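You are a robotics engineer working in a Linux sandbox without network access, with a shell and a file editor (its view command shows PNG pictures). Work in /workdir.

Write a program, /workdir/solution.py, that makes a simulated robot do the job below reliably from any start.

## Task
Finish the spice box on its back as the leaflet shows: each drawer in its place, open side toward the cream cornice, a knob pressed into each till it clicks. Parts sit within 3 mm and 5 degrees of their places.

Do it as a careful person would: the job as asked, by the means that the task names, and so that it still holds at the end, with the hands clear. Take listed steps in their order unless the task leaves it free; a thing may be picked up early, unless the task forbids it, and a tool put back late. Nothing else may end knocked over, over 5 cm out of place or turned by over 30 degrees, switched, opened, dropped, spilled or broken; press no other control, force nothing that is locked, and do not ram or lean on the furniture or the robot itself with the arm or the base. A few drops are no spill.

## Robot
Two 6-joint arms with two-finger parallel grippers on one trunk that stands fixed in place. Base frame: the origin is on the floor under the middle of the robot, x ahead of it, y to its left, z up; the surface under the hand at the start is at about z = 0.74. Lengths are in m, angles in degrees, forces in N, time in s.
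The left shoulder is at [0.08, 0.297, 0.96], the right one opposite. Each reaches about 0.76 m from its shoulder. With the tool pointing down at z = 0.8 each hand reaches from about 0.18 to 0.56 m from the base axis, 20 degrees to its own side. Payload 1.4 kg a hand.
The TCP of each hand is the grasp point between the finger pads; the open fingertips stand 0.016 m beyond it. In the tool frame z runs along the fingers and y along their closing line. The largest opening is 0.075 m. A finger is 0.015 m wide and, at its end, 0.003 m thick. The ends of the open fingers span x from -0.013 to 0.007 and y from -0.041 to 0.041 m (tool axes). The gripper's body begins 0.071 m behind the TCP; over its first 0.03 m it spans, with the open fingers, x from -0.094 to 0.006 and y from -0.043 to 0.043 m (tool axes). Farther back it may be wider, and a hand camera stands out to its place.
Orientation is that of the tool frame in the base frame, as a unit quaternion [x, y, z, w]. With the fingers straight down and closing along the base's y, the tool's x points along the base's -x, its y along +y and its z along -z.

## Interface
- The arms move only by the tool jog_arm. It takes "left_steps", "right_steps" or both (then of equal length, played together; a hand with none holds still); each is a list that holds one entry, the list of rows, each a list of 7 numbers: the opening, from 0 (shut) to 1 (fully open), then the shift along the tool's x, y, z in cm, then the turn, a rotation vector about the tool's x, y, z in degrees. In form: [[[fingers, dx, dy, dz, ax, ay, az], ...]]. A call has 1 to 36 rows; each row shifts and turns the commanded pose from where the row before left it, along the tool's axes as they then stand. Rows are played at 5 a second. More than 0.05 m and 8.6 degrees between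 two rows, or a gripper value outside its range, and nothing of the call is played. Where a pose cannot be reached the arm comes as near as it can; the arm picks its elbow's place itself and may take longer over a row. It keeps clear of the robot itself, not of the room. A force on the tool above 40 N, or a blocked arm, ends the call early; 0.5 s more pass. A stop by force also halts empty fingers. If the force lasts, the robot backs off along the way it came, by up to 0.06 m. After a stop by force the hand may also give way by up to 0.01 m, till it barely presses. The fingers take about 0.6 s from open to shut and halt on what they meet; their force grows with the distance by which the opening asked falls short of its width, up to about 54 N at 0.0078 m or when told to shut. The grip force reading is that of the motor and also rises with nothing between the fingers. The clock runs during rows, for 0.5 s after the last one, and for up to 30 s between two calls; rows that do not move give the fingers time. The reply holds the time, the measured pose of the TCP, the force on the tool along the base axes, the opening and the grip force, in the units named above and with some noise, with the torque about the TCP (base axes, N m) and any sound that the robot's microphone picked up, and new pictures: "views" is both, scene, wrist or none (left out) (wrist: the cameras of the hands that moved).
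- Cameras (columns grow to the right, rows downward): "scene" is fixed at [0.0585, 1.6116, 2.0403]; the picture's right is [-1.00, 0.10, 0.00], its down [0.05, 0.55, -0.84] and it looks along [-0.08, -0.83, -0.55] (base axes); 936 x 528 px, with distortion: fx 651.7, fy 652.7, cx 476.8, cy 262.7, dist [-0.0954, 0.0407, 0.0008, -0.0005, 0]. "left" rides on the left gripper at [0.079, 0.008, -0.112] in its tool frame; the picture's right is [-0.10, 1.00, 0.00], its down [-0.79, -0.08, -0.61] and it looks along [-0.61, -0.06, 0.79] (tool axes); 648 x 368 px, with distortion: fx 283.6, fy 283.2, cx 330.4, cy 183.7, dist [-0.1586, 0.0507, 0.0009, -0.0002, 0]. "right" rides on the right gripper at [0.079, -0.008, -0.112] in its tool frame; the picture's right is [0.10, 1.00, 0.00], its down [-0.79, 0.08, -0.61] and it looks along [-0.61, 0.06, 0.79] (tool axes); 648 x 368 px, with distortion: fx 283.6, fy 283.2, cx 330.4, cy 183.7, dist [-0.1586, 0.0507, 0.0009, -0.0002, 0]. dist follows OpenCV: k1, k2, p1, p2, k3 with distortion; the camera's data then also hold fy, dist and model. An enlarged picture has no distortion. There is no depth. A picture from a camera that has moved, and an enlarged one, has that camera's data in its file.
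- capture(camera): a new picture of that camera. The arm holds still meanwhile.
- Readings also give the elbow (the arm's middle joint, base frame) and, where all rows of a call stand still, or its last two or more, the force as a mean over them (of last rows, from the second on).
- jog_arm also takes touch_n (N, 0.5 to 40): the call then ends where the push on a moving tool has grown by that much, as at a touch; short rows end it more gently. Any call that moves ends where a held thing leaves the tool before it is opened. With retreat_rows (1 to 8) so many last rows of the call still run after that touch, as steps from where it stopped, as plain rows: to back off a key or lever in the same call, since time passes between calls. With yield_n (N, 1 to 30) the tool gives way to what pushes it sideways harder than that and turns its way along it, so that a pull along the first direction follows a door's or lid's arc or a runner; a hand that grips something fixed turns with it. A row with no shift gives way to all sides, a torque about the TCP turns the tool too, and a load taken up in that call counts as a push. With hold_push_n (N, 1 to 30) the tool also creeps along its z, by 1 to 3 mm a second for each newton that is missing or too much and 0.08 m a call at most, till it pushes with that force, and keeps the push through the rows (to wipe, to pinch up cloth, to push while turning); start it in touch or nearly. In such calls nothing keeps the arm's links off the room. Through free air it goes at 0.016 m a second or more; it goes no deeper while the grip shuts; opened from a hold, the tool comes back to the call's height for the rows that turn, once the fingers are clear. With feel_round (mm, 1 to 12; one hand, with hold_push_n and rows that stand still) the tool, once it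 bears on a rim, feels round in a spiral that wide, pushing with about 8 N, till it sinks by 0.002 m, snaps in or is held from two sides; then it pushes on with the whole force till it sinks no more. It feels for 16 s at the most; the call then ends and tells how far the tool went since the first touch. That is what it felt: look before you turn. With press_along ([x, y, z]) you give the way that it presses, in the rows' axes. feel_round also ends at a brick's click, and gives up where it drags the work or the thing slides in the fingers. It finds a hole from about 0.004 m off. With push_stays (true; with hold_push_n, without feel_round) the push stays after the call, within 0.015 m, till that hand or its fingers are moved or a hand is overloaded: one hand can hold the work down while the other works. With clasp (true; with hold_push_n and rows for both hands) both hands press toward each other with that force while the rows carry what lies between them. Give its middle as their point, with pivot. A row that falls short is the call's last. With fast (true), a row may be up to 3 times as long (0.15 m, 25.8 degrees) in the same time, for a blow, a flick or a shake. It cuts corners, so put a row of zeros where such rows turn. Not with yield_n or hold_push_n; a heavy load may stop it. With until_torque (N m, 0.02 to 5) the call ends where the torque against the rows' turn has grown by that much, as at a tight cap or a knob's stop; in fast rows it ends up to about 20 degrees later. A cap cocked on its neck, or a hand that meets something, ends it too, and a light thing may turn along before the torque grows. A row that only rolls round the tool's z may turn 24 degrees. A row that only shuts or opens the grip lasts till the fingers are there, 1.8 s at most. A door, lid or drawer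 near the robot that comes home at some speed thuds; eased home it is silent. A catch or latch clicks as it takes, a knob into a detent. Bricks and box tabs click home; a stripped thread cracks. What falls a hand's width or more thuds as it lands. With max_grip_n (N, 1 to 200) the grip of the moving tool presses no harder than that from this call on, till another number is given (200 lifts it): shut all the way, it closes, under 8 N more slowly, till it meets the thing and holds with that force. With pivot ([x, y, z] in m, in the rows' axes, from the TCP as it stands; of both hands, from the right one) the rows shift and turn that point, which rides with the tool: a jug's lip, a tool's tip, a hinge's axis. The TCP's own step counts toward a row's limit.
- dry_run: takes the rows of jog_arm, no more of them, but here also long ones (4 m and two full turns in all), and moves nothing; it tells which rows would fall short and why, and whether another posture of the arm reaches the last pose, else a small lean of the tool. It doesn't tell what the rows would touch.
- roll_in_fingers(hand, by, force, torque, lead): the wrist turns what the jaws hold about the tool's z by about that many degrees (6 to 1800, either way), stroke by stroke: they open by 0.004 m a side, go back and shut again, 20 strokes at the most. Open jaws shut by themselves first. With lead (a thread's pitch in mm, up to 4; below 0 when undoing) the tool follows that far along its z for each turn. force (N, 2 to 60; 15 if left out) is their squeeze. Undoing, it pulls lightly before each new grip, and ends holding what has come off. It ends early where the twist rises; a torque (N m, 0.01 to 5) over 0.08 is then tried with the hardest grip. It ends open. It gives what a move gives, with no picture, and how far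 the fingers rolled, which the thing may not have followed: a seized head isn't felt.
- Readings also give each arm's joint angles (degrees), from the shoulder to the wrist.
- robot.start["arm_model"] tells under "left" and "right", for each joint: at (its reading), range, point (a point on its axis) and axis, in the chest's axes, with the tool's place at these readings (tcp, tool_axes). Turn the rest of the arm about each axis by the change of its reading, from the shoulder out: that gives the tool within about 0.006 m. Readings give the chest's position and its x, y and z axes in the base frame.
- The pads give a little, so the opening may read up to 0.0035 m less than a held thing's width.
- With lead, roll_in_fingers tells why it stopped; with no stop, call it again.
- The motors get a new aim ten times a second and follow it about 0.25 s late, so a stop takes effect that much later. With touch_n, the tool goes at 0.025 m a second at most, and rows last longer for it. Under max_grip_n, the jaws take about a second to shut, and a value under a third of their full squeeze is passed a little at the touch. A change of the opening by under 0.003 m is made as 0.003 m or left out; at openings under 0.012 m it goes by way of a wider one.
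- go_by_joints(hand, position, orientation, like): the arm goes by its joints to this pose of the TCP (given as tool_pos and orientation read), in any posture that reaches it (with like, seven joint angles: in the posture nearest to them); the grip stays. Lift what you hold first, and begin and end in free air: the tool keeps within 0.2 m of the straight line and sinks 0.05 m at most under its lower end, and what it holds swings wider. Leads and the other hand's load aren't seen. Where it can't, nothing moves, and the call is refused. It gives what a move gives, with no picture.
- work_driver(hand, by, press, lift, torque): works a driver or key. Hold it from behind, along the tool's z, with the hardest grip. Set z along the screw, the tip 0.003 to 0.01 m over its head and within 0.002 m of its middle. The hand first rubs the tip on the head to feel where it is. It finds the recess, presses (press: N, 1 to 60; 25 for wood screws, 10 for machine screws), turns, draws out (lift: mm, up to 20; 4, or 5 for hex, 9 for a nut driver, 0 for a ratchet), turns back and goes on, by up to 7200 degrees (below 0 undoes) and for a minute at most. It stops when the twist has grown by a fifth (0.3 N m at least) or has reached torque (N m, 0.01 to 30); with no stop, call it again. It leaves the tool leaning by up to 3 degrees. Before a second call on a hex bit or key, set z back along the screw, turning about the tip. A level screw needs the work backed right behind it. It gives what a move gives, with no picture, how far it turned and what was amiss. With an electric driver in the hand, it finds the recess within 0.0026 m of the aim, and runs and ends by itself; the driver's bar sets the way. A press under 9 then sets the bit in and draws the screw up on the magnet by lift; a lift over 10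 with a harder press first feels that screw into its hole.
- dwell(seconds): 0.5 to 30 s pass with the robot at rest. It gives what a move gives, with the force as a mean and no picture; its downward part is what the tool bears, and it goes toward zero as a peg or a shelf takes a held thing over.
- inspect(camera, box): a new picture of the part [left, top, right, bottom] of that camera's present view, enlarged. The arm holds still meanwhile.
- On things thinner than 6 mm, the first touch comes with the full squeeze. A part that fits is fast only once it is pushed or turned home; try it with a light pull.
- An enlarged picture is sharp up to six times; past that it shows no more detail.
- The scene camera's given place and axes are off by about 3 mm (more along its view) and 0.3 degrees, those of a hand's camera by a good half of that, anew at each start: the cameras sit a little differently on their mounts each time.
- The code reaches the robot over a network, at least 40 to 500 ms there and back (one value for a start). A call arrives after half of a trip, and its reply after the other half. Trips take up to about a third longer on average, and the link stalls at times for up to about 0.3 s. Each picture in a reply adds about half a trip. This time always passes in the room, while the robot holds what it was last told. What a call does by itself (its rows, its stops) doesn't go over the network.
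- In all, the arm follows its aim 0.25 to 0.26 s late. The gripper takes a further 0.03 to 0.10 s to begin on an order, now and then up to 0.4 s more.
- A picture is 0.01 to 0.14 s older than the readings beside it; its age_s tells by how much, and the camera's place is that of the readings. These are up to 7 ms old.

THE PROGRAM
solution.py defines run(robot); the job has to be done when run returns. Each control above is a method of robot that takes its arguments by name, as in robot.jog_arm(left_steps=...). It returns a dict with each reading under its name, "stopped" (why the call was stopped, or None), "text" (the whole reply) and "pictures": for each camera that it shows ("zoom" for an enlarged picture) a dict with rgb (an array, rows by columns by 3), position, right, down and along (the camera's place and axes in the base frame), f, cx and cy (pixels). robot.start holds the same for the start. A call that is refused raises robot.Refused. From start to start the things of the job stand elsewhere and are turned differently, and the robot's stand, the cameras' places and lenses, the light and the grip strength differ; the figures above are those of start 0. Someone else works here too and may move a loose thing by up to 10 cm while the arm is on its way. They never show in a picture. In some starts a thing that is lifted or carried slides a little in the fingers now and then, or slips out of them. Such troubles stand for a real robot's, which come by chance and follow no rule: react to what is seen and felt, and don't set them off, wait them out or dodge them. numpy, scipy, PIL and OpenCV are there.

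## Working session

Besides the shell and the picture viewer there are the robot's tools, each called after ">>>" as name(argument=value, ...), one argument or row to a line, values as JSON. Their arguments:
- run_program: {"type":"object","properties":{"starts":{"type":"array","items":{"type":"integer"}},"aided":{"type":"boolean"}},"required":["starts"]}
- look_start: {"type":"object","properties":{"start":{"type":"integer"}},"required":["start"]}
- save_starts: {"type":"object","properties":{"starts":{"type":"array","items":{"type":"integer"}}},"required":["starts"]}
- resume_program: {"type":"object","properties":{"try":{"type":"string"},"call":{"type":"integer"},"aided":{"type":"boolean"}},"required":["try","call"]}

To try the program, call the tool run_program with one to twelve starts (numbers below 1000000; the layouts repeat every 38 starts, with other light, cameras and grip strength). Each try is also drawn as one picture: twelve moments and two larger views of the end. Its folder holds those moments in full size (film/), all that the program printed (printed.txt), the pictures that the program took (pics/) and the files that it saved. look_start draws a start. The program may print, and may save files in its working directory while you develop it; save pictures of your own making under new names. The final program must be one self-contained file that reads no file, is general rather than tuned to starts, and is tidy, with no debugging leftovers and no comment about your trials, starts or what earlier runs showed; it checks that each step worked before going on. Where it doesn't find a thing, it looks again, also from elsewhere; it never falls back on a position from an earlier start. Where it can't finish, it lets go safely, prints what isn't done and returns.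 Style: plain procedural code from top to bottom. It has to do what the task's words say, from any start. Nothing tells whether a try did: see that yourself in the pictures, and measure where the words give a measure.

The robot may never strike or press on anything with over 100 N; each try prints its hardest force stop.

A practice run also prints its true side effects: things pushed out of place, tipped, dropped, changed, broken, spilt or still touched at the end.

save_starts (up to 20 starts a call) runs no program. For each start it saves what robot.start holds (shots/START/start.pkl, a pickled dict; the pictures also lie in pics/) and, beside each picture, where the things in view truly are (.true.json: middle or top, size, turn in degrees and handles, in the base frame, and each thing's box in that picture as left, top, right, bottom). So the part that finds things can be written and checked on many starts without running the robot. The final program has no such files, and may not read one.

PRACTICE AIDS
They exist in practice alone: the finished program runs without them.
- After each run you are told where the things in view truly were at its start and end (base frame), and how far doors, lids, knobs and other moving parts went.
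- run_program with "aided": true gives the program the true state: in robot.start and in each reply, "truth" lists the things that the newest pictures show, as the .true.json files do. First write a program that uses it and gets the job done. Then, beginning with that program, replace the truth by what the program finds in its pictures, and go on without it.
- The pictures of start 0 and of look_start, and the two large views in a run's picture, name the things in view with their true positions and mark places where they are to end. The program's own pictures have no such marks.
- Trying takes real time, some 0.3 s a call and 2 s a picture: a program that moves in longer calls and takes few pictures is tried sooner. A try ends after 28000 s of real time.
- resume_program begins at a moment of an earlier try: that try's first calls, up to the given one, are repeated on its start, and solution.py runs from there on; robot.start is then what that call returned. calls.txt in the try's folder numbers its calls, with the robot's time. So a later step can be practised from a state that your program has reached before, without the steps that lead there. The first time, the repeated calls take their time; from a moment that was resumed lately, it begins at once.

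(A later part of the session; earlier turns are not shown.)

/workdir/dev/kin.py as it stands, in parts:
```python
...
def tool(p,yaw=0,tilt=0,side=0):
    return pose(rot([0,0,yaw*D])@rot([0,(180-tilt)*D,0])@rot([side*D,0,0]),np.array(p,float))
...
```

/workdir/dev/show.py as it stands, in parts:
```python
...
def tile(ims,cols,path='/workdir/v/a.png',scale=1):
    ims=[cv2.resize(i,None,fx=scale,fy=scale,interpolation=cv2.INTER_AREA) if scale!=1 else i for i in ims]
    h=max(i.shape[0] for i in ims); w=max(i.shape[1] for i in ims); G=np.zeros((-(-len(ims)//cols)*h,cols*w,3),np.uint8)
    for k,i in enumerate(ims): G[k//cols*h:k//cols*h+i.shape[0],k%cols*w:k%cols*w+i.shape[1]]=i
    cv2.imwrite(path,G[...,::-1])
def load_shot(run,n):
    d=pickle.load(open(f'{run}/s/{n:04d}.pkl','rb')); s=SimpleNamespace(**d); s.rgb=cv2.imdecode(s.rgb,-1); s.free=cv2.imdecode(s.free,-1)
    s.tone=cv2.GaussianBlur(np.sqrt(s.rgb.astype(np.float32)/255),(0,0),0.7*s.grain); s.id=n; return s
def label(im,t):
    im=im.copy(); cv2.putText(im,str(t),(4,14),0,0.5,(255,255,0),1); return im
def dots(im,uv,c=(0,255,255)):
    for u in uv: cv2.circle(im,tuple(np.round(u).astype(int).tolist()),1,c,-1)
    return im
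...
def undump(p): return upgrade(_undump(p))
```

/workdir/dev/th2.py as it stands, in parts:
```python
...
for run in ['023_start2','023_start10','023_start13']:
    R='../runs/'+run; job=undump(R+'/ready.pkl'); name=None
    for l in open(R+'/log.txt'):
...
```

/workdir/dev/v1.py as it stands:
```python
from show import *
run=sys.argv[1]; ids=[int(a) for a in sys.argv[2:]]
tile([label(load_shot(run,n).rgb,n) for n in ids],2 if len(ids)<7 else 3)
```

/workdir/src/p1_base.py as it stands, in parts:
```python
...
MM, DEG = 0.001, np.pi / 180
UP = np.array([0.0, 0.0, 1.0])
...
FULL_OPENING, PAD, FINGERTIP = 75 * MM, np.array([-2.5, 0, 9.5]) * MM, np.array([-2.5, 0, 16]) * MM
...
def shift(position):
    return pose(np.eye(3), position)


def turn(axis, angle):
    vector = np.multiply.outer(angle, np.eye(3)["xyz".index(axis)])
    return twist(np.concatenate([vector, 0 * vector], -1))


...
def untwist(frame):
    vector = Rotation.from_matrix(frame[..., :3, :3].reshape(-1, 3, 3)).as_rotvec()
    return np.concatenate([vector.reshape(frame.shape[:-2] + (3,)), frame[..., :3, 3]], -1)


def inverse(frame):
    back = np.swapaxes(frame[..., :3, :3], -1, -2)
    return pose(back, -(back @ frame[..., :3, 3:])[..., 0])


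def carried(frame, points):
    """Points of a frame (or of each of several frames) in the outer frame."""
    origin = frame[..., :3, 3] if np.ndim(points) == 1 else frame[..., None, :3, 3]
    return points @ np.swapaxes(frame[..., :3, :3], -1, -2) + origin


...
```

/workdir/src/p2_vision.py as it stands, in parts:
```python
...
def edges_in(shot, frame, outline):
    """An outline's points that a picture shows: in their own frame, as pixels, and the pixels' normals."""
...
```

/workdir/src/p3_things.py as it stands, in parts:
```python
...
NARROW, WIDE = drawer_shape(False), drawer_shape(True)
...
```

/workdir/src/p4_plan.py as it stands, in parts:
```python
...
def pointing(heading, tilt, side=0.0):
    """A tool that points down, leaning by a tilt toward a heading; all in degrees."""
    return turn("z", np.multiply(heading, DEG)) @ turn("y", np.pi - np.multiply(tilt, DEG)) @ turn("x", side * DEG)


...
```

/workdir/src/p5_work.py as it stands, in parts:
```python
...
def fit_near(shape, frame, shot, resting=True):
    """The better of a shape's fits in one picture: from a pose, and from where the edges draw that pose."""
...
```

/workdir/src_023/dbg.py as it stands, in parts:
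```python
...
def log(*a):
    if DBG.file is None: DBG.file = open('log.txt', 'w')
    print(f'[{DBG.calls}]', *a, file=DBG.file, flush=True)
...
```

View /workdir/runs/025_start5/film.png

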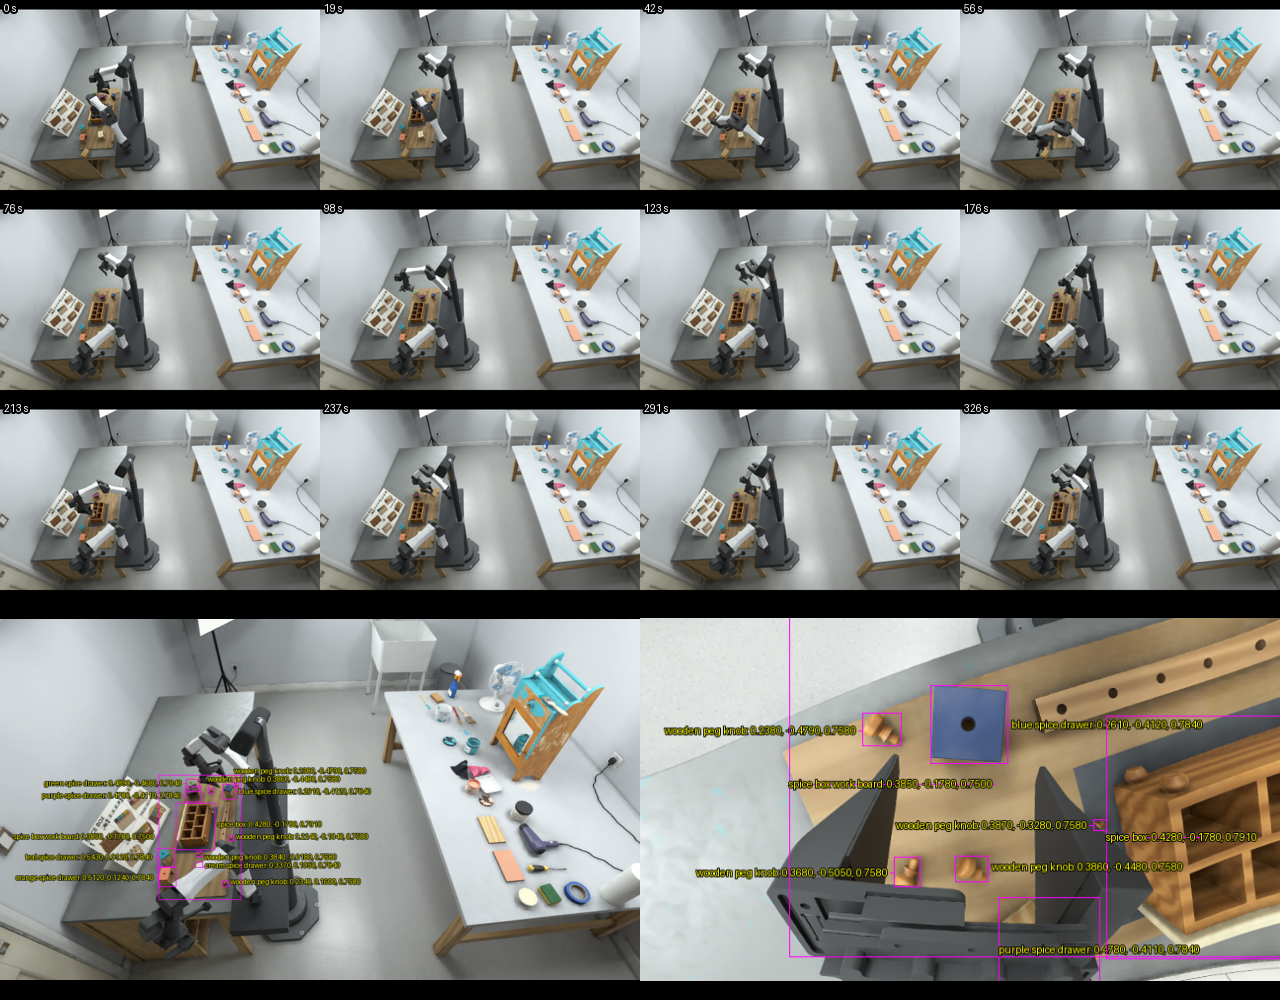

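```bash
cd /workdir/dev; python3 v1.py ../runs/025_start5 84 95 98 105 131 134 143 107 115; python3 - <<'E'
from show import *
for n in (70,84,95,98,105,107,119,131,134,143):
    s=load_shot('../runs/025_start5',n)
    for t in s.truth:
        if 'blue' in t['name']: print(n,{k:t[k] for k in t if k in('centre','yaw','tilt','middle')}, 'pad',carried(s.tool,PAD)/MM,'z',s.tool[:3,2])
E
```

```text
70 {'centre': [0.267, -0.396, 0.784], 'yaw': -14.0, 'tilt': 0} pad [-147.8  -222.1    21.76] z [-0.01  0.   -1.  ]
84 {'centre': [0.444, -0.096, 0.882], 'yaw': -90.0, 'tilt': 1} pad [30.25 82.57 80.7 ] z [-0.   -0.01 -1.  ]
95 {'centre': [0.446, -0.097, 0.884], 'yaw': -91.0, 'tilt': 1} pad [30.82 81.62 83.3 ] z [ 0.03  0.   -1.  ]
98 {'centre': [0.276, -0.417, 0.817], 'yaw': -114.0, 'tilt': 28} pad [-128.31 -243.81   11.78] z [-0.44  0.14 -0.89]
105 {'centre': [0.254, -0.415, 0.784], 'yaw': -114.0, 'tilt': 0} pad [-128.55 -245.8    34.89] z [-0.44  0.15 -0.89]
107 {'centre': [0.254, -0.415, 0.784], 'yaw': -114.0, 'tilt': 0} pad [-119.02 -254.74   18.74] z [ 0.   -0.01 -1.  ]
119 {'centre': [0.254, -0.415, 0.784], 'yaw': -114.0, 'tilt': 0} pad [-161.95 -236.3    20.92] z [ 0. -0. -1.]
131 {'centre': [0.439, -0.093, 0.884], 'yaw': -90.0, 'tilt': 0} pad [24.52 84.46 81.08] z [-0.    0.01 -1.  ]
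134 {'centre': [0.281, -0.423, 0.822], 'yaw': -114.0, 'tilt': 26} pad [-124.89 -249.92   16.52] z [-0.4   0.18 -0.9 ]
143 {'centre': [0.261, -0.412, 0.784], 'yaw': -113.0, 'tilt': 0} pad [-124.97 -245.73   29.71] z [-0.41  0.18 -0.89]
```

View /workdir/v/a.png

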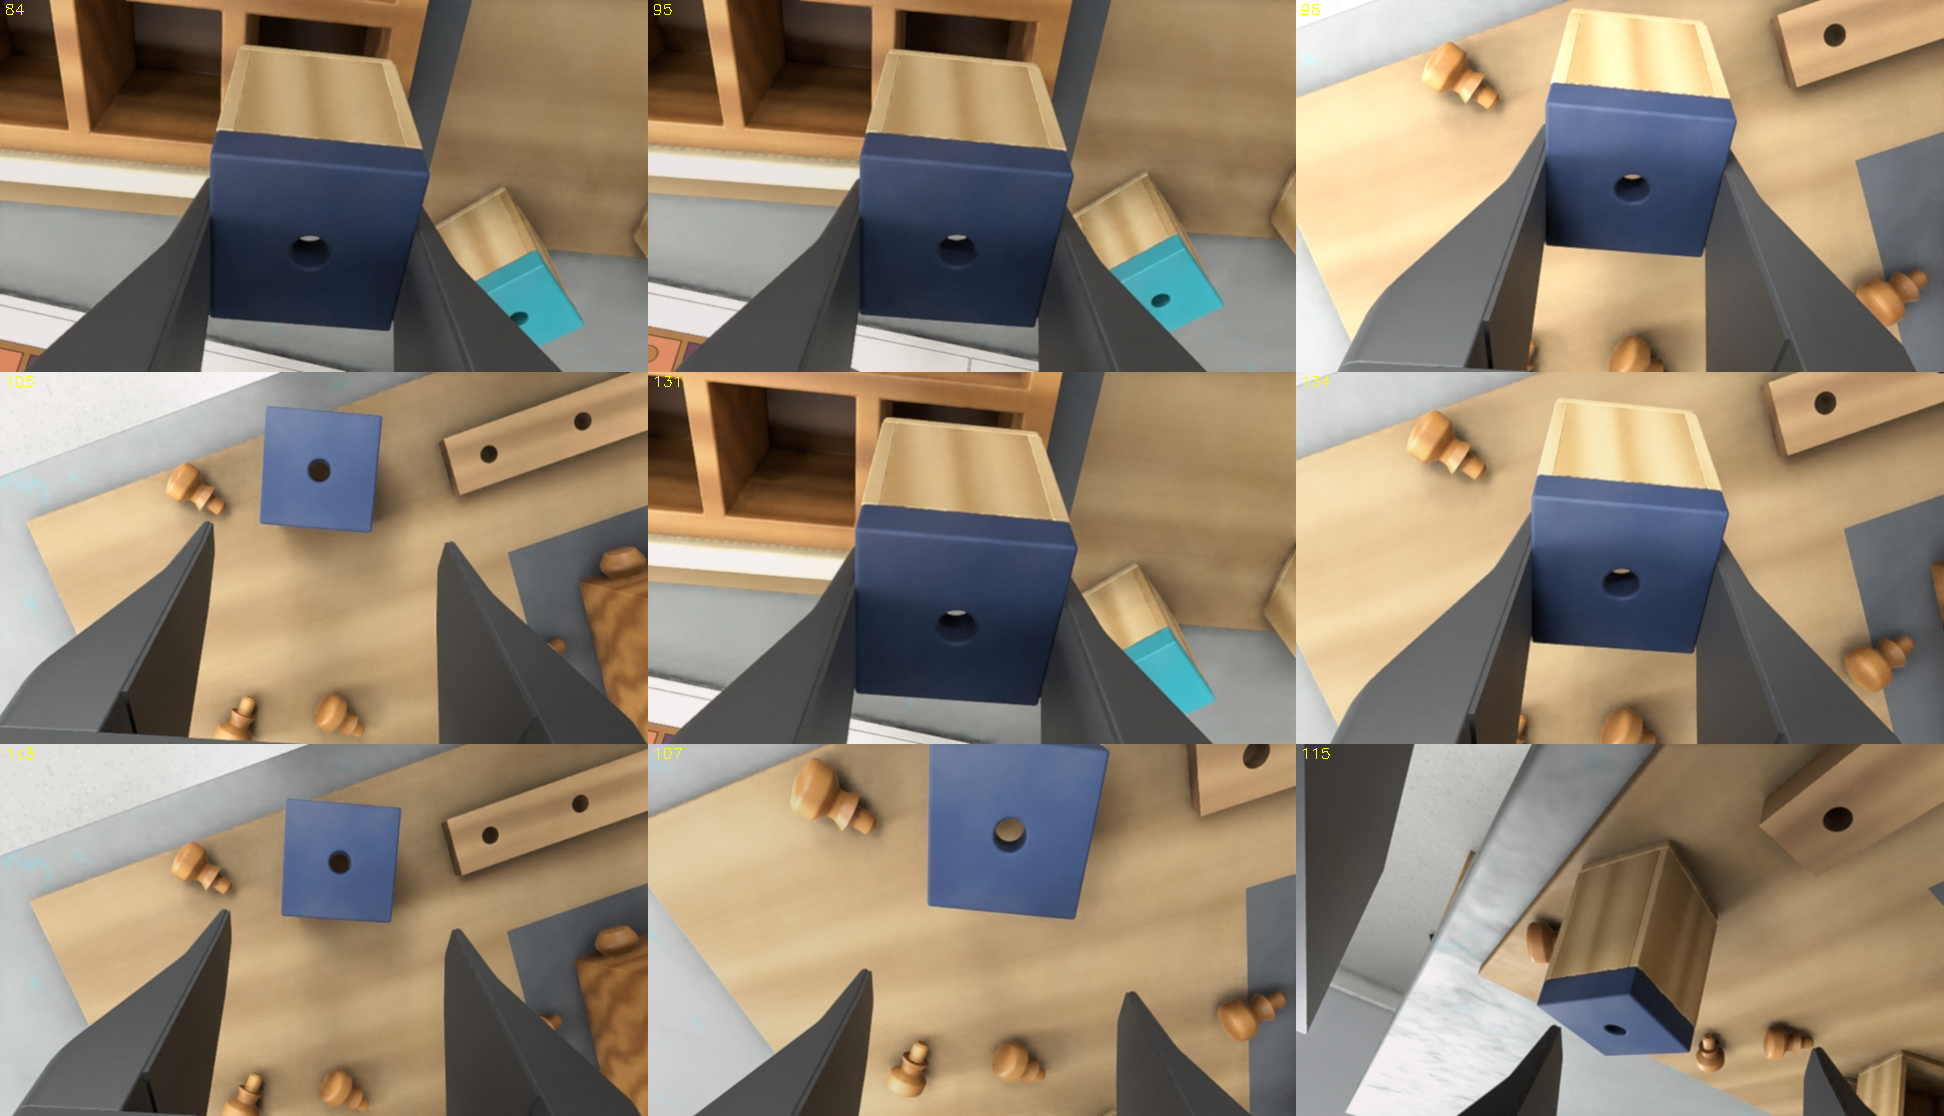

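```bash
cd /workdir/dev; cat th2.py; cat > th3.py <<'E'
from show import *
run='../runs/025_start5'; job=undump(run+'/ready.pkl')
ims=[]
def draw(shot,frame,shape,c):
    pts,spots,n=edges_in(shot,frame,shape.outline); return dots(shot.rgb.copy(),spots,c)
for n in (95,131):
    s=load_shot(run,n); s.arm=[a for a in job.arms if a.name==s.hand][0]
    seat=inverse(shift(-10*MM*UP)@pointing(180,0)@shift(-PAD))
    for h in (0,180):
        seat=inverse(shift(-10*MM*UP)@pointing(h,0)@shift(-PAD))
        if (s.tool@seat)[0,0]>0: break
    ims.append(label(draw(s,s.tool@seat,NARROW,(255,255,0)),'start'))
    for pivot in (0,8,-8,18,-18,32,-32):
        start=s.tool@shift(PAD)@turn('y',pivot*DEG)@shift(-PAD)@seat
        m=fit_near(NARROW,start,s,False); a=untwist(inverse(s.tool@seat)@m.pose)/np.r_[[DEG]*3,[MM]*3]
        print(n,pivot,m.hits,round(m.share,2),a)
        if pivot in(0,-18): ims.append(label(draw(s,m.pose,NARROW,(0,255,255)),f'{n} {pivot} {m.share:.2f}'))
tile(ims,3)
E
python3 th3.py
```

```text
from show import *
import re
def vec(t): return np.array(t.split(),float)
for run in ['023_start2','023_start10','023_start13']:
    R='../runs/'+run; job=undump(R+'/ready.pkl'); name=None
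    for l in open(R+'/log.txt'):
        n=int(l[1:l.index(']')]) if l.startswith('[') else 0
        m=re.search(r'MOVE knob \w+ cost \S+ to (\w+)',l)
        if m: name=m[1]; print(run,name,l[l.index('tilt'):].strip()[:15])
        if '  hole' in l:
            s=load_shot(R,n); s.arm=[a for a in job.arms if a.name==s.hand][0]
            half=np.array([23,23 if CELLS[name][0]>0 else 32])*MM; c=shift(np.r_[CELLS[name],0]*MM); out=''
            for r in (4.0,4.2,4.4):
                H=circle((0,0,0),r*MM,24); m=fit(lambda e:H,c,[s],loose(0.1,(2,2,0.3)),(7,4,2,2)); out+=f' r{r} {m.share:.2f} {(m.pose-c)[:2,3]/MM}'
            P=dotted(rectangle(-half,half,0),2*MM); m=fit(lambda e:P,c,[s],loose(0.2,(2,2,0.5)),(7,4,2,2)); out+=f' plate {m.share:.2f} {(m.pose-c)[:3,3]/MM}'
            last=f'   {n} z{s.pose[2,3]/MM:.0f} v{unit((c-s.pose)[:2,3])}'+out
        if '  peg' in l: print(last,l[l.index('peg')+3:l.rindex('[')])
95 0 49 0.51 [ 1.34 -0.62  0.43  0.4   0.57 -1.05]
95 8 52 0.54 [ 0.3   1.12 -0.1   0.39  0.48 -0.52]
95 -8 63 0.66 [ 0.09 -0.56 -0.11  0.6   0.59 -1.35]
95 18 31 0.34 [ 2.49 12.22  1.51  6.19 -0.46 -1.76]
95 -18 73 0.76 [  6.13 -27.29   1.25   3.82  -0.21  -2.34]
95 32 18 0.26 [ 1.44 33.62  1.03 -1.23 -0.17  4.45]
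95 -32 25 0.57 [  0.44 -34.01  -0.11   1.95  -1.4  -11.3 ]
131 0 48 0.5 [ 1.17 -0.94  0.67  1.28  0.54  0.22]
131 8 51 0.53 [-0.24  0.88 -0.    1.2   0.4   0.95]
131 -8 81 0.83 [  0.07 -25.65   0.05   2.36   0.38  -8.25]
131 18 50 0.52 [-0.24  0.88 -0.    1.19  0.39  0.96]
131 -18 77 0.79 [  0.08 -25.69   0.11   2.37  -0.7   -8.28]
131 32 23 0.31 [ 3.74 26.85  3.09  5.62  0.86 -2.56]
131 -32 33 0.5 [ 11.88 -47.1    0.11  -9.23  -0.72  12.02]
```

View /workdir/v/a.png

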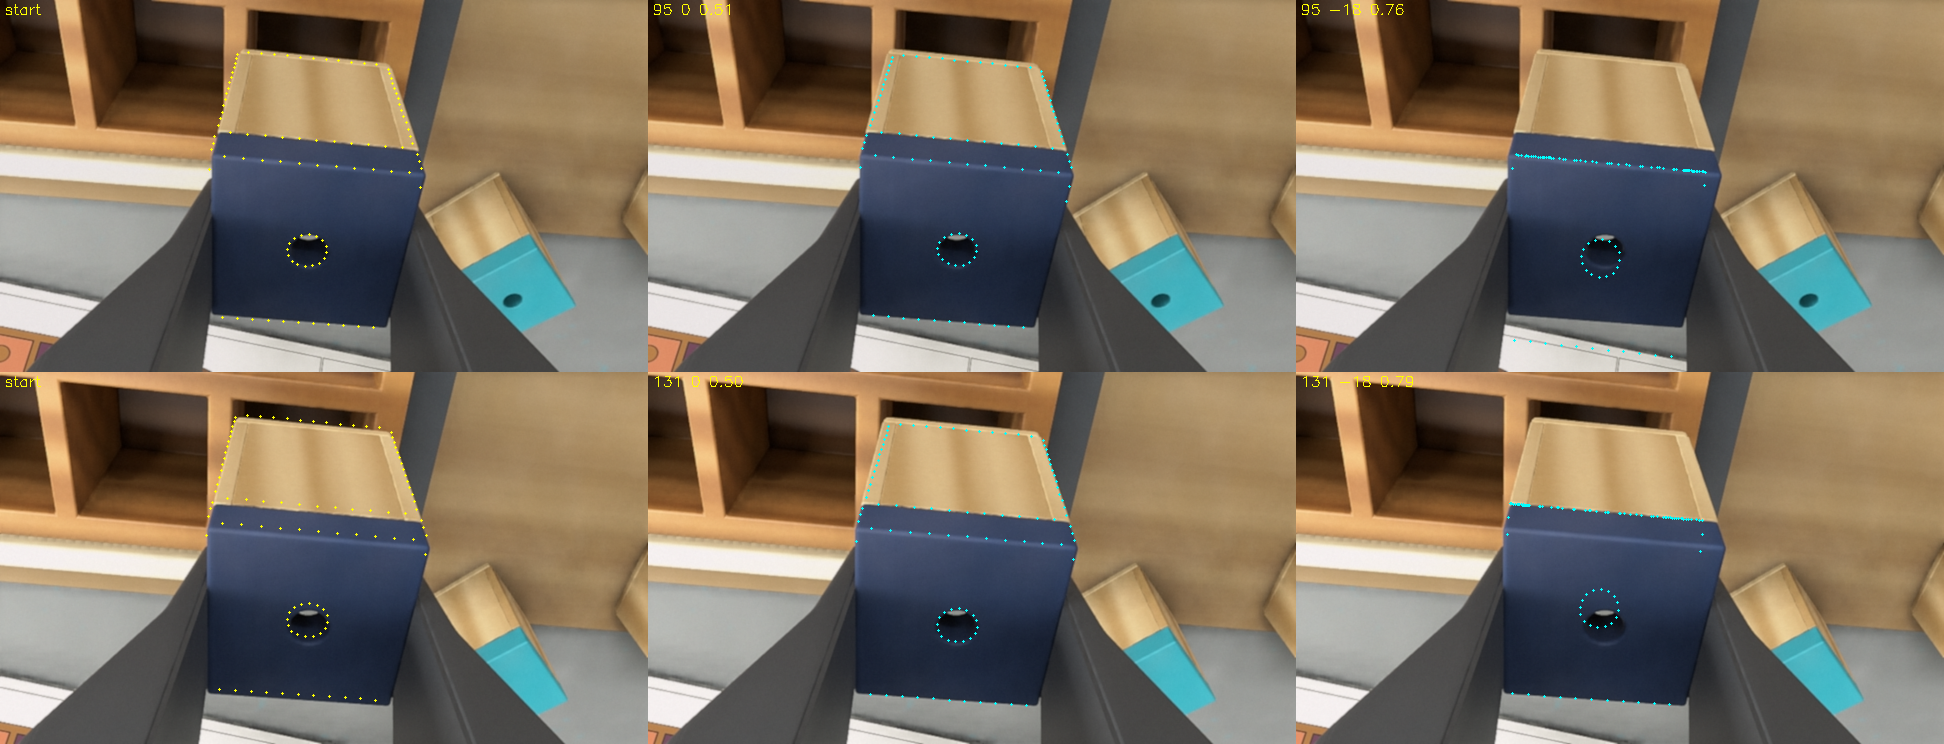

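```bash
cd /workdir; ls runs | tail -n 40 | tr '\n' ' '; python3 - <<'E'
import glob,re,numpy as np
for f in sorted(glob.glob('runs/02[0-5]*/log.txt')):
    for l in open(f):
        m=re.match(r'\[(\d+)\]\s+held (\w+) zoom (\S+) hits (\d+) share (\S+)( of \d)? \[(.*)\]',l)
        if m:
            v=np.array(m[7].split(),float)
            if m[2]!='knob' and (abs(v[:3]).max()>4 or abs(v[3:]).max()>4 or float(m[5])<0.6): print(f[5:-8],l.strip()[:130])
E
```

```text
003_start1 004_start1 005_start1 005_start19 005_start8 006_start2 007_start2 008_start0 008_start13 008_start5 009_start1 010_start1 011_start1 012_start1 013_start1 014_start1 015_start1 016_start1 017_start1 018_start1 019_start1 020_start1 021_start1 022_start1 023_start10 023_start13 023_start19 023_start2 023_start3 023_start5 024_start19 024_start5 025_start0 025_start18 025_start19 025_start24 025_start3 025_start4 025_start5 025_start7 023_start10 [123]   held teal zoom 1.8 hits 47 share 0.51 of 7 [-1.74 -1.65 -0.81  0.92  0.68  0.23]
023_start13 [151]   held teal zoom 1.8 hits 46 share 0.51 of 7 [-0.95 -1.4  -0.67  1.21  0.13  0.34]
023_start13 [175]   held green zoom 1.8 hits 47 share 0.52 of 7 [-0.78 -2.18 -0.65  1.01  0.34  0.65]
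023_start19 [388]   held yellow zoom 1.9 hits 52 share 0.57 of 7 [-0.53 -1.57 -0.56  0.78  0.29  1.37]
023_start2 [135]   held teal zoom 1.8 hits 53 share 0.58 of 7 [-0.32 -1.9  -0.19  0.15  0.11  1.83]
023_start2 [164]   held green zoom 1.8 hits 51 share 0.55 of 7 [ 0.04 -1.75  0.28  1.38  1.33 -0.39]
023_start3 [174]   held green zoom 2.5 hits 77 share 0.79 of 3 [-11.96  -2.6    0.05   0.49  -2.6   -5.81]
023_start5 [265]   held yellow zoom 1.9 hits 70 share 0.79 of 1 [10.36 -1.16 -0.    0.15 -0.2  -1.49]
023_start5 [281]   held yellow zoom 2.2 hits 56 share 0.57 of 7 [-1.01 -0.66 -0.48  0.78  0.22 -1.14]
023_start5 [358]   held purple zoom 2.4 hits 102 share 0.84 of 1 [ 0.19 -9.52  0.11 -2.3  -0.71 -5.01]
023_start5 [430]   held orange zoom 1.4 hits 74 share 0.63 of 7 [-7.48 -6.57 -0.53  0.98 -0.56 -4.8 ]
023_start5 [455]   held orange zoom 1.6 hits 72 share 0.71 of 1 [-1.1  -0.13  0.17  0.16  0.99 -5.77]
025_start0 [84]   held blue zoom 1.5 hits 71 share 0.73 of 7 [-37.51   0.5   -0.1   -0.24   5.06   3.03]
025_start19 [90]   held blue zoom 1.8 hits 75 share 0.82 of 7 [  2.69 -51.21   1.27   7.72   0.89  -6.86]
025_start5 [95]   held blue zoom 2.1 hits 74 share 0.78 of 5 [  2.44 -27.73   0.58   3.65  -1.12  -2.03]
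025_start5 [98]   held blue zoom 1.8 hits 73 share 0.75 of 1 [ -0.05  -0.05   0.06   0.47   1.59 -12.25]
025_start5 [131]   held blue zoom 2.1 hits 80 share 0.82 of 3 [  0.02 -25.64   0.2    1.39   1.84  -8.28]
025_start7 [82]   held blue zoom 2.0 hits 75 share 0.77 of 7 [ -1.01 -39.01   0.08   2.16  -0.79  -6.19]
025_start7 [85]   held blue zoom 1.9 hits 69 share 0.71 of 1 [-1.68 -0.06 -0.14  0.12  0.7   9.18]
025_start7 [120]   held blue zoom 1.3 hits 55 share 0.70 of 5 [-0.14  2.67  0.32  6.93 -1.48  4.83]
```

```bash
cd /workdir; grep -v -E "settle|anchor|spot|lowered|dipped" runs/025_start24/log.txt | grep -A400 "RESULT cream" | cut -c1-170 | head -n 150
```

```text
[327] RESULT cream True 793.8
[327] DUMP d327
[327] MOVE knob left cost 1.50 to blue [ 75.03 155.45 -64.57] [27.5 82.5 14.5] tilt 22.0 56.0 True 793.8
[329]   see knob zoom 4.4 hits 113 share 0.86 [ 0.24 -1.43  0.   -2.27  0.09 -0.77] [ 74.9  155.36 -66.97]
[339]   take True 19.4 [-0.28  0.65 -0.1   2.6  -0.29 -0.39]
[343]   held knob zoom 2.8 hits 76 share 0.90 of 1 [-0.18  0.11  0.    0.06  0.32  0.85]
[343]   hole 0.79 19 [1.55 0.31 0.05]
[349]   held knob zoom 3.7 hits 80 share 0.94 of 1 [ 0.05  0.04  0.    0.52 -0.22 -0.05]
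[349]   hole 0.21 5 [ 0.59 -0.19  0.06]
[351]   peg (0, 0) [-2.58  1.29 -8.6 ] [ 0.2 -0.1  4.6]
[357]   see knob zoom 2.7 hits 75 share 1.00 [-0.28 -0.14 -0.   -0.33  1.32  0.76] [27.17 83.82 15.26]
[363]    ! left None heard: snap
[363]   press 16 [-1.82 -0.74 -5.14] [-1.7  2.3 17. ]
[367]   see knob zoom 3.1 hits 79 share 1.00 [ 0.1   0.26  0.   -1.32  0.46  1.05] [26.18 82.96 15.55]
[367] RESULT knob True 878.5
[367] DUMP d367
[367] MOVE knob right cost 2.30 to None [  44.18 -153.9   -64.95] [  72.22 -276.92  -65.4 ] tilt 15.0 15.0 True 878.5
[370]   see knob zoom 3.6 hits 124 share 0.96 [-1.91  0.59  0.   -0.62  0.17 -2.54] [  46.35 -154.76  -66.13]
[376]   take True 19.2 [ 0.02 -0.13 -0.18  0.16  0.59 -0.93]
[379]   held knob zoom 3.3 hits 50 share 0.98 of 1 [0.45 0.24 0.   0.49 0.13 2.15]
[385]   see knob zoom 2.3 hits 103 share 0.85 [-0.03 -0.13  0.    0.14  0.22 -0.6 ] [  71.68 -275.34  -65.41]
[385] MOVE knob right cost 1.02 to yellow [  71.68 -275.34  -65.41] [ 27.5 -82.5  14.5] tilt 48.0 28.0 True 926.5
[387]   see knob zoom 3.0 hits 69 share 0.97 [ 2.34  4.04 -0.04  0.21 -0.17 -0.57] [  72.28 -275.51  -65.35]
[392]   take True 19.2 [-0.08  0.1  -0.11 -1.24  0.69 -0.25]
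[396]   held knob zoom 3.9 hits 35 share 1.00 of 1 [-1.23 -1.7  -0.01 -0.16  0.57  1.62]
[396]   hole 0.00 0 [0. 0. 0.]
[402]   held knob zoom 3.9 hits 32 share 1.00 of 1 [ 0.16 -0.11  0.    0.09 -0.22 -0.17]
[402]   hole 0.00 0 [0. 0. 0.]
[405]   peg (0, 0) [-0.32 -0.38 -2.18] [-2.8 -0.6  8.2]
[408]   held knob zoom 3.9 hits 33 share 1.00 of 1 [-0.51 -0.08  0.    0.03 -0.13 -0.26]
[408]   hole 0.00 0 [0. 0. 0.]
[414]   held knob zoom 3.9 hits 33 share 1.00 of 1 [-0.12 -0.08 -0.   -0.26  0.17 -0.12]
[414]   hole 0.00 0 [0. 0. 0.]
[419]   peg (1.8, 0) [-0.18 -2.62 -2.46] [-2.8 -2.5  7.2]
[422]   held knob zoom 3.9 hits 33 share 1.00 of 1 [-0.25 -0.12  0.    0.28  0.09 -0.2 ]
[422]   hole 0.00 0 [0. 0. 0.]
[427]   held knob zoom 3.9 hits 33 share 1.00 of 1 [ 0.15  0.04 -0.   -0.14 -0.13  0.36]
[427]   hole 0.00 0 [0. 0. 0.]
[433]   peg (-1.8, 0) [-1.46  0.68 -2.19] [-3.  -2.2  7.3]
[438]   held knob zoom 3.9 hits 33 share 1.00 of 1 [-0.37 -0.13  0.   -0.08 -0.12 -0.18]
[438]   hole 0.00 0 [0. 0. 0.]
[441]   held knob zoom 3.9 hits 33 share 1.00 of 1 [ 0.39  0.1   0.    0.52 -0.09  0.01]
[441]   hole 0.00 0 [0. 0. 0.]
[443]   peg (0, 0) [ -2.02  -1.35 -10.3 ] [ 0.4 -1.1  5.2]
[448]   see knob zoom 3.8 hits 74 share 1.00 [-0.15  1.9   0.   -0.12 -0.35  0.29] [ 27.38 -82.85  14.79]
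[455]    ! right None heard: snap
[455]   press 16 [-0.98 -0.23 -3.2 ] [-2.3  0.1 17.2]
[459]   see knob zoom 3.1 hits 78 share 0.93 [ 0.25  0.28  0.   -0.42 -0.27  0.57] [ 27.08 -82.77  15.07]
[459] RESULT knob True 1099.3
[459] DUMP d459
[459] MOVE knob left cost 2.27 to None [ 31.54 155.19 -64.76] [-11.11 360.   -65.4 ] tilt 27.0 27.0 True 1099.3
[462]   see knob zoom 2.7 hits 119 share 0.86 [-0.95 -0.2   0.01 -0.43  0.21  0.81] [ 32.28 154.67 -64.99]
[467]   take True 19.2 [-0.07 -0.2   0.06 -1.33 -0.38 -0.48]
[470]   held knob zoom 2.9 hits 67 share 1.00 of 1 [ 0.4   0.6  -0.   -0.47  0.19  0.49]
[476]   see knob zoom 1.6 hits 95 share 0.71 [-0.19  0.35  0.01 -0.91  0.94  0.62] [-12.55 358.48 -66.13]
[476] MOVE knob left cost 1.00 to green [-12.55 358.48 -66.13] [ 27.5 -27.5  14.5] tilt 30.0 45.0 True 1141.9
[478]   see knob zoom 3.0 hits 112 share 0.81 [-0.39 -2.2  -0.01 -1.86 -0.99 -1.54] [-13.97 358.67 -68.32]
[488]   take True 19.2 [-0.01  0.15  0.03  0.78  0.13 -0.75]
[492]   held knob zoom 3.5 hits 83 share 0.94 of 1 [-0.34  1.33 -0.    1.31  0.41  0.08]
[492]   hole 0.62 15 [ 0.39 -0.88  0.05]
[495]   held knob zoom 3.5 hits 85 share 0.97 of 1 [ 0.3   0.05  0.   -0.15  0.04  0.34]
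[495]   hole 0.58 11 [ 2.02 -2.85  0.14]
[497]   peg (0, 0) [-0.22 -0.57 -8.6 ] [-0.8  1.6  2.4]
[503]   see knob zoom 3.2 hits 73 share 1.00 [-0.61 -4.73  0.   -0.92  0.16 -1.75] [ 26.58 -27.34  12.75]
[510]    ! left None heard: snap
[510]   press 16 [-2.48  1.81 -5.21] [-2.7  2.4 17.3]
[514]   see knob zoom 3.4 hits 74 share 0.97 [ 0.47 -1.28  0.   -1.85 -0.4  -1.54] [ 25.65 -27.9   12.96]
[514] RESULT knob True 1242.5
[514] DUMP d514
[514] MOVE knob left cost 2.07 to None [-152.76  212.98  -65.11] [-66.67 332.31 -65.4 ] tilt 18.0 17.0 True 1242.5
[516]   see knob zoom 3.1 hits 119 share 0.89 [-0.87 -0.76  0.   -0.68  0.41 -1.17] [-152.24  213.89  -66.07]
[524]   take True 19.4 [ 0.21 -0.1   0.12  0.48  0.11 -0.58]
[527]   held knob zoom 3.3 hits 71 share 0.99 of 1 [-0.3   0.16  0.    0.55  0.2  -0.47]
[533]   see knob zoom 2.3 hits 101 share 0.74 [-0.41 -1.13 -0.   -3.32 -1.08 -1.83] [-71.78 332.94 -69.06]
[533] MOVE knob left cost 1.17 to teal [-71.78 332.94 -69.06] [27.5 27.5 14.5] tilt 36.0 41.0 True 1296.7
[535]   see knob zoom 3.5 hits 124 share 0.87 [-0.12 -0.27  0.    0.31  0.21  3.05] [-71.25 335.81 -68.08]
[543]   take True 19.2 [-0.02  0.13 -0.16  0.98  0.33 -0.74]
[547]   held knob zoom 3.4 hits 78 share 0.91 of 1 [-0.19  0.93 -0.    1.19  0.17  0.03]
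[547]   hole 0.54 13 [ 1.15 -0.83  0.06]
[549]   held knob zoom 3.4 hits 82 share 0.96 of 1 [ 0.14 -0.22  0.    0.03  0.28  0.11]
[549]   hole 0.58 14 [ 1.11 -1.08  0.07]
[553]   peg (0, 0) [-1.07  0.45 -1.49] [-3.3  2.2  8.2]
[556]   held knob zoom 3.4 hits 80 share 0.93 of 1 [ 0.03  0.27 -0.    0.14 -0.28  0.28]
[556]   hole 0.12 3 [-1.11  0.96 -0.04]
[561]   held knob zoom 3.4 hits 81 share 0.95 of 1 [-0.3  -0.07  0.   -0.39  0.56 -0.28]
[561]   hole 0.58 14 [ 1.23 -1.4   0.07]
[566]   peg (1.8, 0) [-1.58  1.3  -1.58] [-2.9  0.7  7.6]
[569]   held knob zoom 3.4 hits 82 share 0.95 of 1 [ 0.17 -0.25 -0.    1.07  0.17 -0.74]
[569]   hole 0.61 11 [ 2.53 -2.44  0.12]
[574]   held knob zoom 3.3 hits 80 share 0.94 of 1 [ 0.01 -0.02  0.   -1.2  -0.54  0.49]
[574]   hole 0.46 11 [ 1.33 -1.1   0.07]
[577]   peg (-1.8, 0) [-0.16  0.11 -8.94] [ 0.7 -1.1  3.8]
[583]   see knob zoom 3.0 hits 66 share 0.99 [-0.42  0.68  0.   -0.93 -0.02  1.17] [26.57 27.48 15.67]
[592]    ! left None heard: snap
[592]   press 16 [-2.23  0.35 -6.24] [-1.5  0.9 17.5]
[596]   see knob zoom 3.2 hits 80 share 1.00 [ 0.43 -0.43  0.   -0.4  -0.36  0.4 ] [27.1  27.14 14.9 ]
[596] RESULT knob True 1463.3
[596] DUMP d596
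[596] MOVE knob right cost 2.29 to None [-159.4  -200.28  -64.64] [  16.67 -221.54  -65.4 ] tilt 24.0 22.0 True 1463.3
[599]   see knob zoom 3.0 hits 133 share 0.94 [-1.15 -1.75  0.01 -0.93  0.09 -0.05] [-159.51 -200.09  -65.55]
[605]   take True 19.4 [-0.1  -0.01 -0.07  0.21  0.4  -0.95]
[608]   held knob zoom 3.5 hits 70 share 0.91 of 1 [-0.33  0.24  0.    1.13 -0.12 -0.22]
[614]   see knob zoom 2.5 hits 116 share 0.83 [-0.18 -0.59  0.   -0.17  0.06  0.27] [  12.38 -223.59  -65.5 ]
[614] MOVE knob right cost 1.27 to cream [  12.38 -223.59  -65.5 ] [-27.5  -73.33  14.5 ] tilt 48.0 28.0 True 1506.9
[616]   see knob zoom 3.2 hits 71 share 0.99 [ 3.29  3.54 -0.02 -0.36  0.66 -0.68] [  12.96 -222.93  -66.  ]
[623]   take True 19.2 [ 0.   -0.42  0.14 -1.37 -0.27 -0.06]
[627]   held knob zoom 3.9 hits 45 share 1.00 of 1 [ 1.45 -0.3  -0.   -0.32  0.25  1.17]
[627]   hole 0.00 0 [0. 0. 0.]
[633]   held knob zoom 3.9 hits 46 share 1.00 of 1 [ 0.19  0.06  0.    0.18 -0.28  0.18]
[633]   hole 0.00 0 [0. 0. 0.]
[639]   peg (0, 0) [-1.49 -1.88 -8.9 ] [0.  0.  3.5]
[644]   see knob zoom 3.8 hits 75 share 1.00 [ 0.13 -0.03  0.    0.42  0.17  0.44] [-27.08 -73.16  14.94]
[650]    ! right None heard: snap
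[650]   press 16 [-1.94 -0.6  -2.97] [-0.8  0.2 19.6]
[654]   see knob zoom 3.1 hits 79 share 1.00 [-0.71  0.6   0.    0.6   0.09 -0.47] [-26.9  -73.24  14.03]
[654] RESULT knob True 1602.6
[654] DUMP d654
[654] MOVE knob left cost 4.20 to None [-177.42    4.87  -65.09] [-94.44 332.31 -65.4 ] tilt 2.0 3.0 False 1602.6
[657]   see knob zoom 3.9 hits 0 share 0.00 [0. 0. 0. 0. 0. 0.] [-177.42    4.87  -65.09]
[657]   LOST knob
[671] MOVE knob right cost 3.96 to None [-177.33    5.12  -64.84] [-122.22 -221.54  -65.4 ] tilt 4.0 4.0 False 1653.5
[674]   see knob zoom 3.9 hits 0 share 0.00 [0. 0. 0. 0. 0. 0.] [-177.33    5.12  -64.84]
[674]   LOST knob
[685] MOVE knob right cost 4.03 to None [-176.69    4.83  -64.7 ] [-122.22 -249.23  -65.4 ] tilt 7.0 7.0 False 1710.1
[688]   see knob zoom 3.5 hits 0 share 0.00 [0. 0. 0. 0. 0. 0.] [-176.69    4.83  -64.7 ]
[688]   LOST knob
[699] MOVE knob right cost 3.96 to None [-177.27    5.23  -65.1 ] [ -94.44 -332.31  -65.4 ] tilt 2.0 2.0 False 1772.0
[702]   see knob zoom 3.8 hits 0 share 0.00 [0. 0. 0. 0. 0. 0.] [-177.27    5.23  -65.1 ]
[702]   LOST knob
[715] MOVE knob right cost 3.95 to None [-177.03    5.39  -64.88] [-122.22 -332.31  -65.4 ] tilt 3.0 3.0 False 1832.6
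[718]   see knob zoom 3.8 hits 0 share 0.00 [0. 0. 0. 0. 0. 0.] [-177.03    5.39  -64.88]
[718]   LOST knob
[729] MOVE knob right cost 4.04 to None [-177.16    5.1   -65.04] [ -94.44 -249.23  -65.4 ] tilt 3.0 3.0 False 1889.5
[732]   see knob zoom 3.4 hits 0 share 0.00 [0. 0. 0. 0. 0. 0.] [-177.16    5.1   -65.04]
[732]   LOST knob
[745]   see knob zoom 3.9 hits 117 share 0.83 [ 42.42 -89.49  36.54  -2.34  -3.61  -5.22] [-176.85    4.52  -66.04]
[745] NUDGE knob left [-173.82   33.67  -71.19] [-173.82  -16.33  -71.19] [-0.45 -0.21 -0.87]
[757]   see knob zoom 2.6 hits 109 share 0.80 [-8.92  2.56 -0.   -2.36  5.78  1.19] [-182.5   -33.04  -67.62]
[757] MOVE knob right cost 3.60 to None [-182.5   -33.04  -67.62] [-122.22 -360.    -65.4 ] tilt 6.0 6.0 False 2011.0
[760]   see knob zoom 4.1 hits 0 share 0.00 [0. 0. 0. 0. 0. 0.] [-182.5   -33.04  -67.62]
[760]   LOST knob
[760] RESULT knob False 2025.8
[760] DUMP d760
[760] MOVE knob right cost 4.21 to None [-184.07  -95.95  -65.19] [ -94.44 -249.23  -65.4 ] tilt 10.0 10.0 False 2025.8
[762]   see knob zoom 4.6 hits 0 share 0.00 [0. 0. 0. 0. 0. 0.] [-184.07  -95.95  -65.19]
[762]   LOST knob
[770] MOVE knob right cost 3.68 to None [-184.14  -95.21  -64.96] [-122.22 -304.62  -65.4 ] tilt 12.0 13.0 False 2048.1
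[772]   see knob zoom 5.2 hits 0 share 0.00 [0. 0. 0. 0. 0. 0.] [-184.14  -95.21  -64.96]
[772]   LOST knob
[780] MOVE knob right cost 3.88 to None [-184.7   -95.1   -64.99] [ -94.44 -304.62  -65.4 ] tilt 9.0 9.0 False 2082.3
```

```bash
cd /workdir; grep -v -E "anchor|spot|lowered|dipped" runs/025_start24/log.txt | awk -F'[][]' '$2>782' | grep -v "LOST" | cut -c1-190 | head -n 70; cd dev; python3 v1.py ../runs/025_start24 657 674 745 757 760 762
```

```text
[792] MOVE knob right cost 3.70 to None [-184.05  -96.23  -64.59] [ -94.44 -304.62  -65.4 ] tilt 9.0 9.0 False 2122.0
[794]   see knob zoom 5.0 hits 0 share 0.00 [0. 0. 0. 0. 0. 0.] [-184.05  -96.23  -64.59]
[802] MOVE knob right cost 3.68 to None [-183.91  -95.99  -63.53] [ -94.44 -304.62  -65.4 ] tilt 9.0 10.0 False 2159.5
[804]   see knob zoom 5.0 hits 0 share 0.00 [0. 0. 0. 0. 0. 0.] [-183.91  -95.99  -63.53]
[814] MOVE knob right cost 3.75 to None [-184.33  -95.13  -64.42] [-122.22 -249.23  -65.4 ] tilt 11.0 12.0 False 2200.5
[816]   see knob zoom 5.0 hits 0 share 0.00 [0. 0. 0. 0. 0. 0.] [-184.33  -95.13  -64.42]
[824] MOVE knob right cost 3.72 to None [-184.44  -95.84  -64.47] [ -66.67 -360.    -65.4 ] tilt 8.0 8.0 False 2233.9
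[826]   see knob zoom 4.7 hits 0 share 0.00 [0. 0. 0. 0. 0. 0.] [-184.44  -95.84  -64.47]
[834] MOVE knob right cost 4.14 to None [-184.88  -95.26  -65.34] [-122.22 -221.54  -65.4 ] tilt 8.0 10.0 False 2265.2
[836]   see knob zoom 4.6 hits 0 share 0.00 [0. 0. 0. 0. 0. 0.] [-184.88  -95.26  -65.34]
[836] RESULT knob False 2286.3
[836] DUMP d836
[836] MOVE knob right cost 3.93 to None [-181.9   -33.86  -65.52] [-122.22 -221.54  -65.4 ] tilt 5.0 5.0 False 2286.3
[838]   see knob zoom 4.1 hits 0 share 0.00 [0. 0. 0. 0. 0. 0.] [-181.9   -33.86  -65.52]
[851] MOVE knob right cost 3.59 to None [-181.43  -34.33  -65.06] [ -94.44 -249.23  -65.4 ] tilt 5.0 5.0 False 2322.4
[854]   see knob zoom 4.1 hits 0 share 0.00 [0. 0. 0. 0. 0. 0.] [-181.43  -34.33  -65.06]
[867] MOVE knob right cost 3.82 to None [-181.5   -33.98  -64.51] [  44.44 -332.31  -65.4 ] tilt 4.0 1.0 False 2386.6
[870]   see knob zoom 4.2 hits 0 share 0.00 [0. 0. 0. 0. 0. 0.] [-181.5   -33.98  -64.51]
[883] MOVE knob right cost 3.88 to None [-180.64  -34.1   -64.41] [ -94.44 -276.92  -65.4 ] tilt 5.0 5.0 False 2446.4
[886]   see knob zoom 4.0 hits 0 share 0.00 [0. 0. 0. 0. 0. 0.] [-180.64  -34.1   -64.41]
[899] MOVE knob right cost 3.96 to None [-181.41  -34.24  -64.54] [-122.22 -221.54  -65.4 ] tilt 8.0 5.0 False 2509.0
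[902]   see knob zoom 3.5 hits 0 share 0.00 [0. 0. 0. 0. 0. 0.] [-181.41  -34.24  -64.54]
[915] MOVE knob right cost 3.84 to None [-182.05  -33.93  -65.73] [-122.22 -249.23  -65.4 ] tilt 2.0 2.0 False 2564.9
[918]   see knob zoom 4.0 hits 0 share 0.00 [0. 0. 0. 0. 0. 0.] [-182.05  -33.93  -65.73]
[931] MOVE knob right cost 3.64 to None [-181.74  -34.05  -65.  ] [-122.22 -249.23  -65.4 ] tilt 3.0 3.0 False 2624.2
[934]   see knob zoom 4.0 hits 0 share 0.00 [0. 0. 0. 0. 0. 0.] [-181.74  -34.05  -65.  ]
[945] MOVE knob right cost 3.71 to None [-181.48  -34.2   -65.23] [-122.22 -221.54  -65.4 ] tilt 1.0 1.0 False 2682.0
[948]   see knob zoom 3.9 hits 0 share 0.00 [0. 0. 0. 0. 0. 0.] [-181.48  -34.2   -65.23]
[948] RESULT knob False 2713.6
[948] DUMP d948
[951]   see knob zoom 3.1 hits 108 share 0.88 [ 46.06 -41.23 121.07   1.03   0.47   0.11] [-185.1   -94.31  -66.23]
[951] NUDGE knob left [-187.67  -63.64  -71.31] [-187.67 -113.64  -71.31] [-0.52 -0.28 -0.8 ]
[958]   settle 4 [-0.02  0.16  0.2   0.34  0.31 -2.04]
[959]    ! left None heard: thud, thud
[963]   see knob zoom 3.3 hits 22 share 0.25 [ 50.82  -1.8   16.05  -5.94 -12.6   33.7 ] [-156.53 -156.9   -64.5 ]
[972] MOVE knob right cost 4.21 to None [-181.78  -34.19  -65.15] [-122.22 -249.23  -65.4 ] tilt 8.0 8.0 False 2788.4
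[974]   see knob zoom 3.5 hits 0 share 0.00 [0. 0. 0. 0. 0. 0.] [-181.78  -34.19  -65.15]
[987] MOVE knob right cost 3.66 to None [-181.14  -34.51  -64.72] [-122.22 -249.23  -65.4 ] tilt 1.0 0.0 False 2837.4
[990]   see knob zoom 4.1 hits 0 share 0.00 [0. 0. 0. 0. 0. 0.] [-181.14  -34.51  -64.72]
[1003] MOVE knob right cost 3.70 to None [-182.21  -33.98  -65.47] [ -94.44 -304.62  -65.4 ] tilt 3.0 3.0 False 2899.9
[1006]   see knob zoom 4.1 hits 0 share 0.00 [0. 0. 0. 0. 0. 0.] [-182.21  -33.98  -65.47]
[1006] RESULT knob False 2929.3
[1006] DUMP d1006
[1006] RESULT knob False 2929.3
[1006] DUMP d1006
[1006] RESULT knob False 2929.3
[1006] DUMP d1006
```

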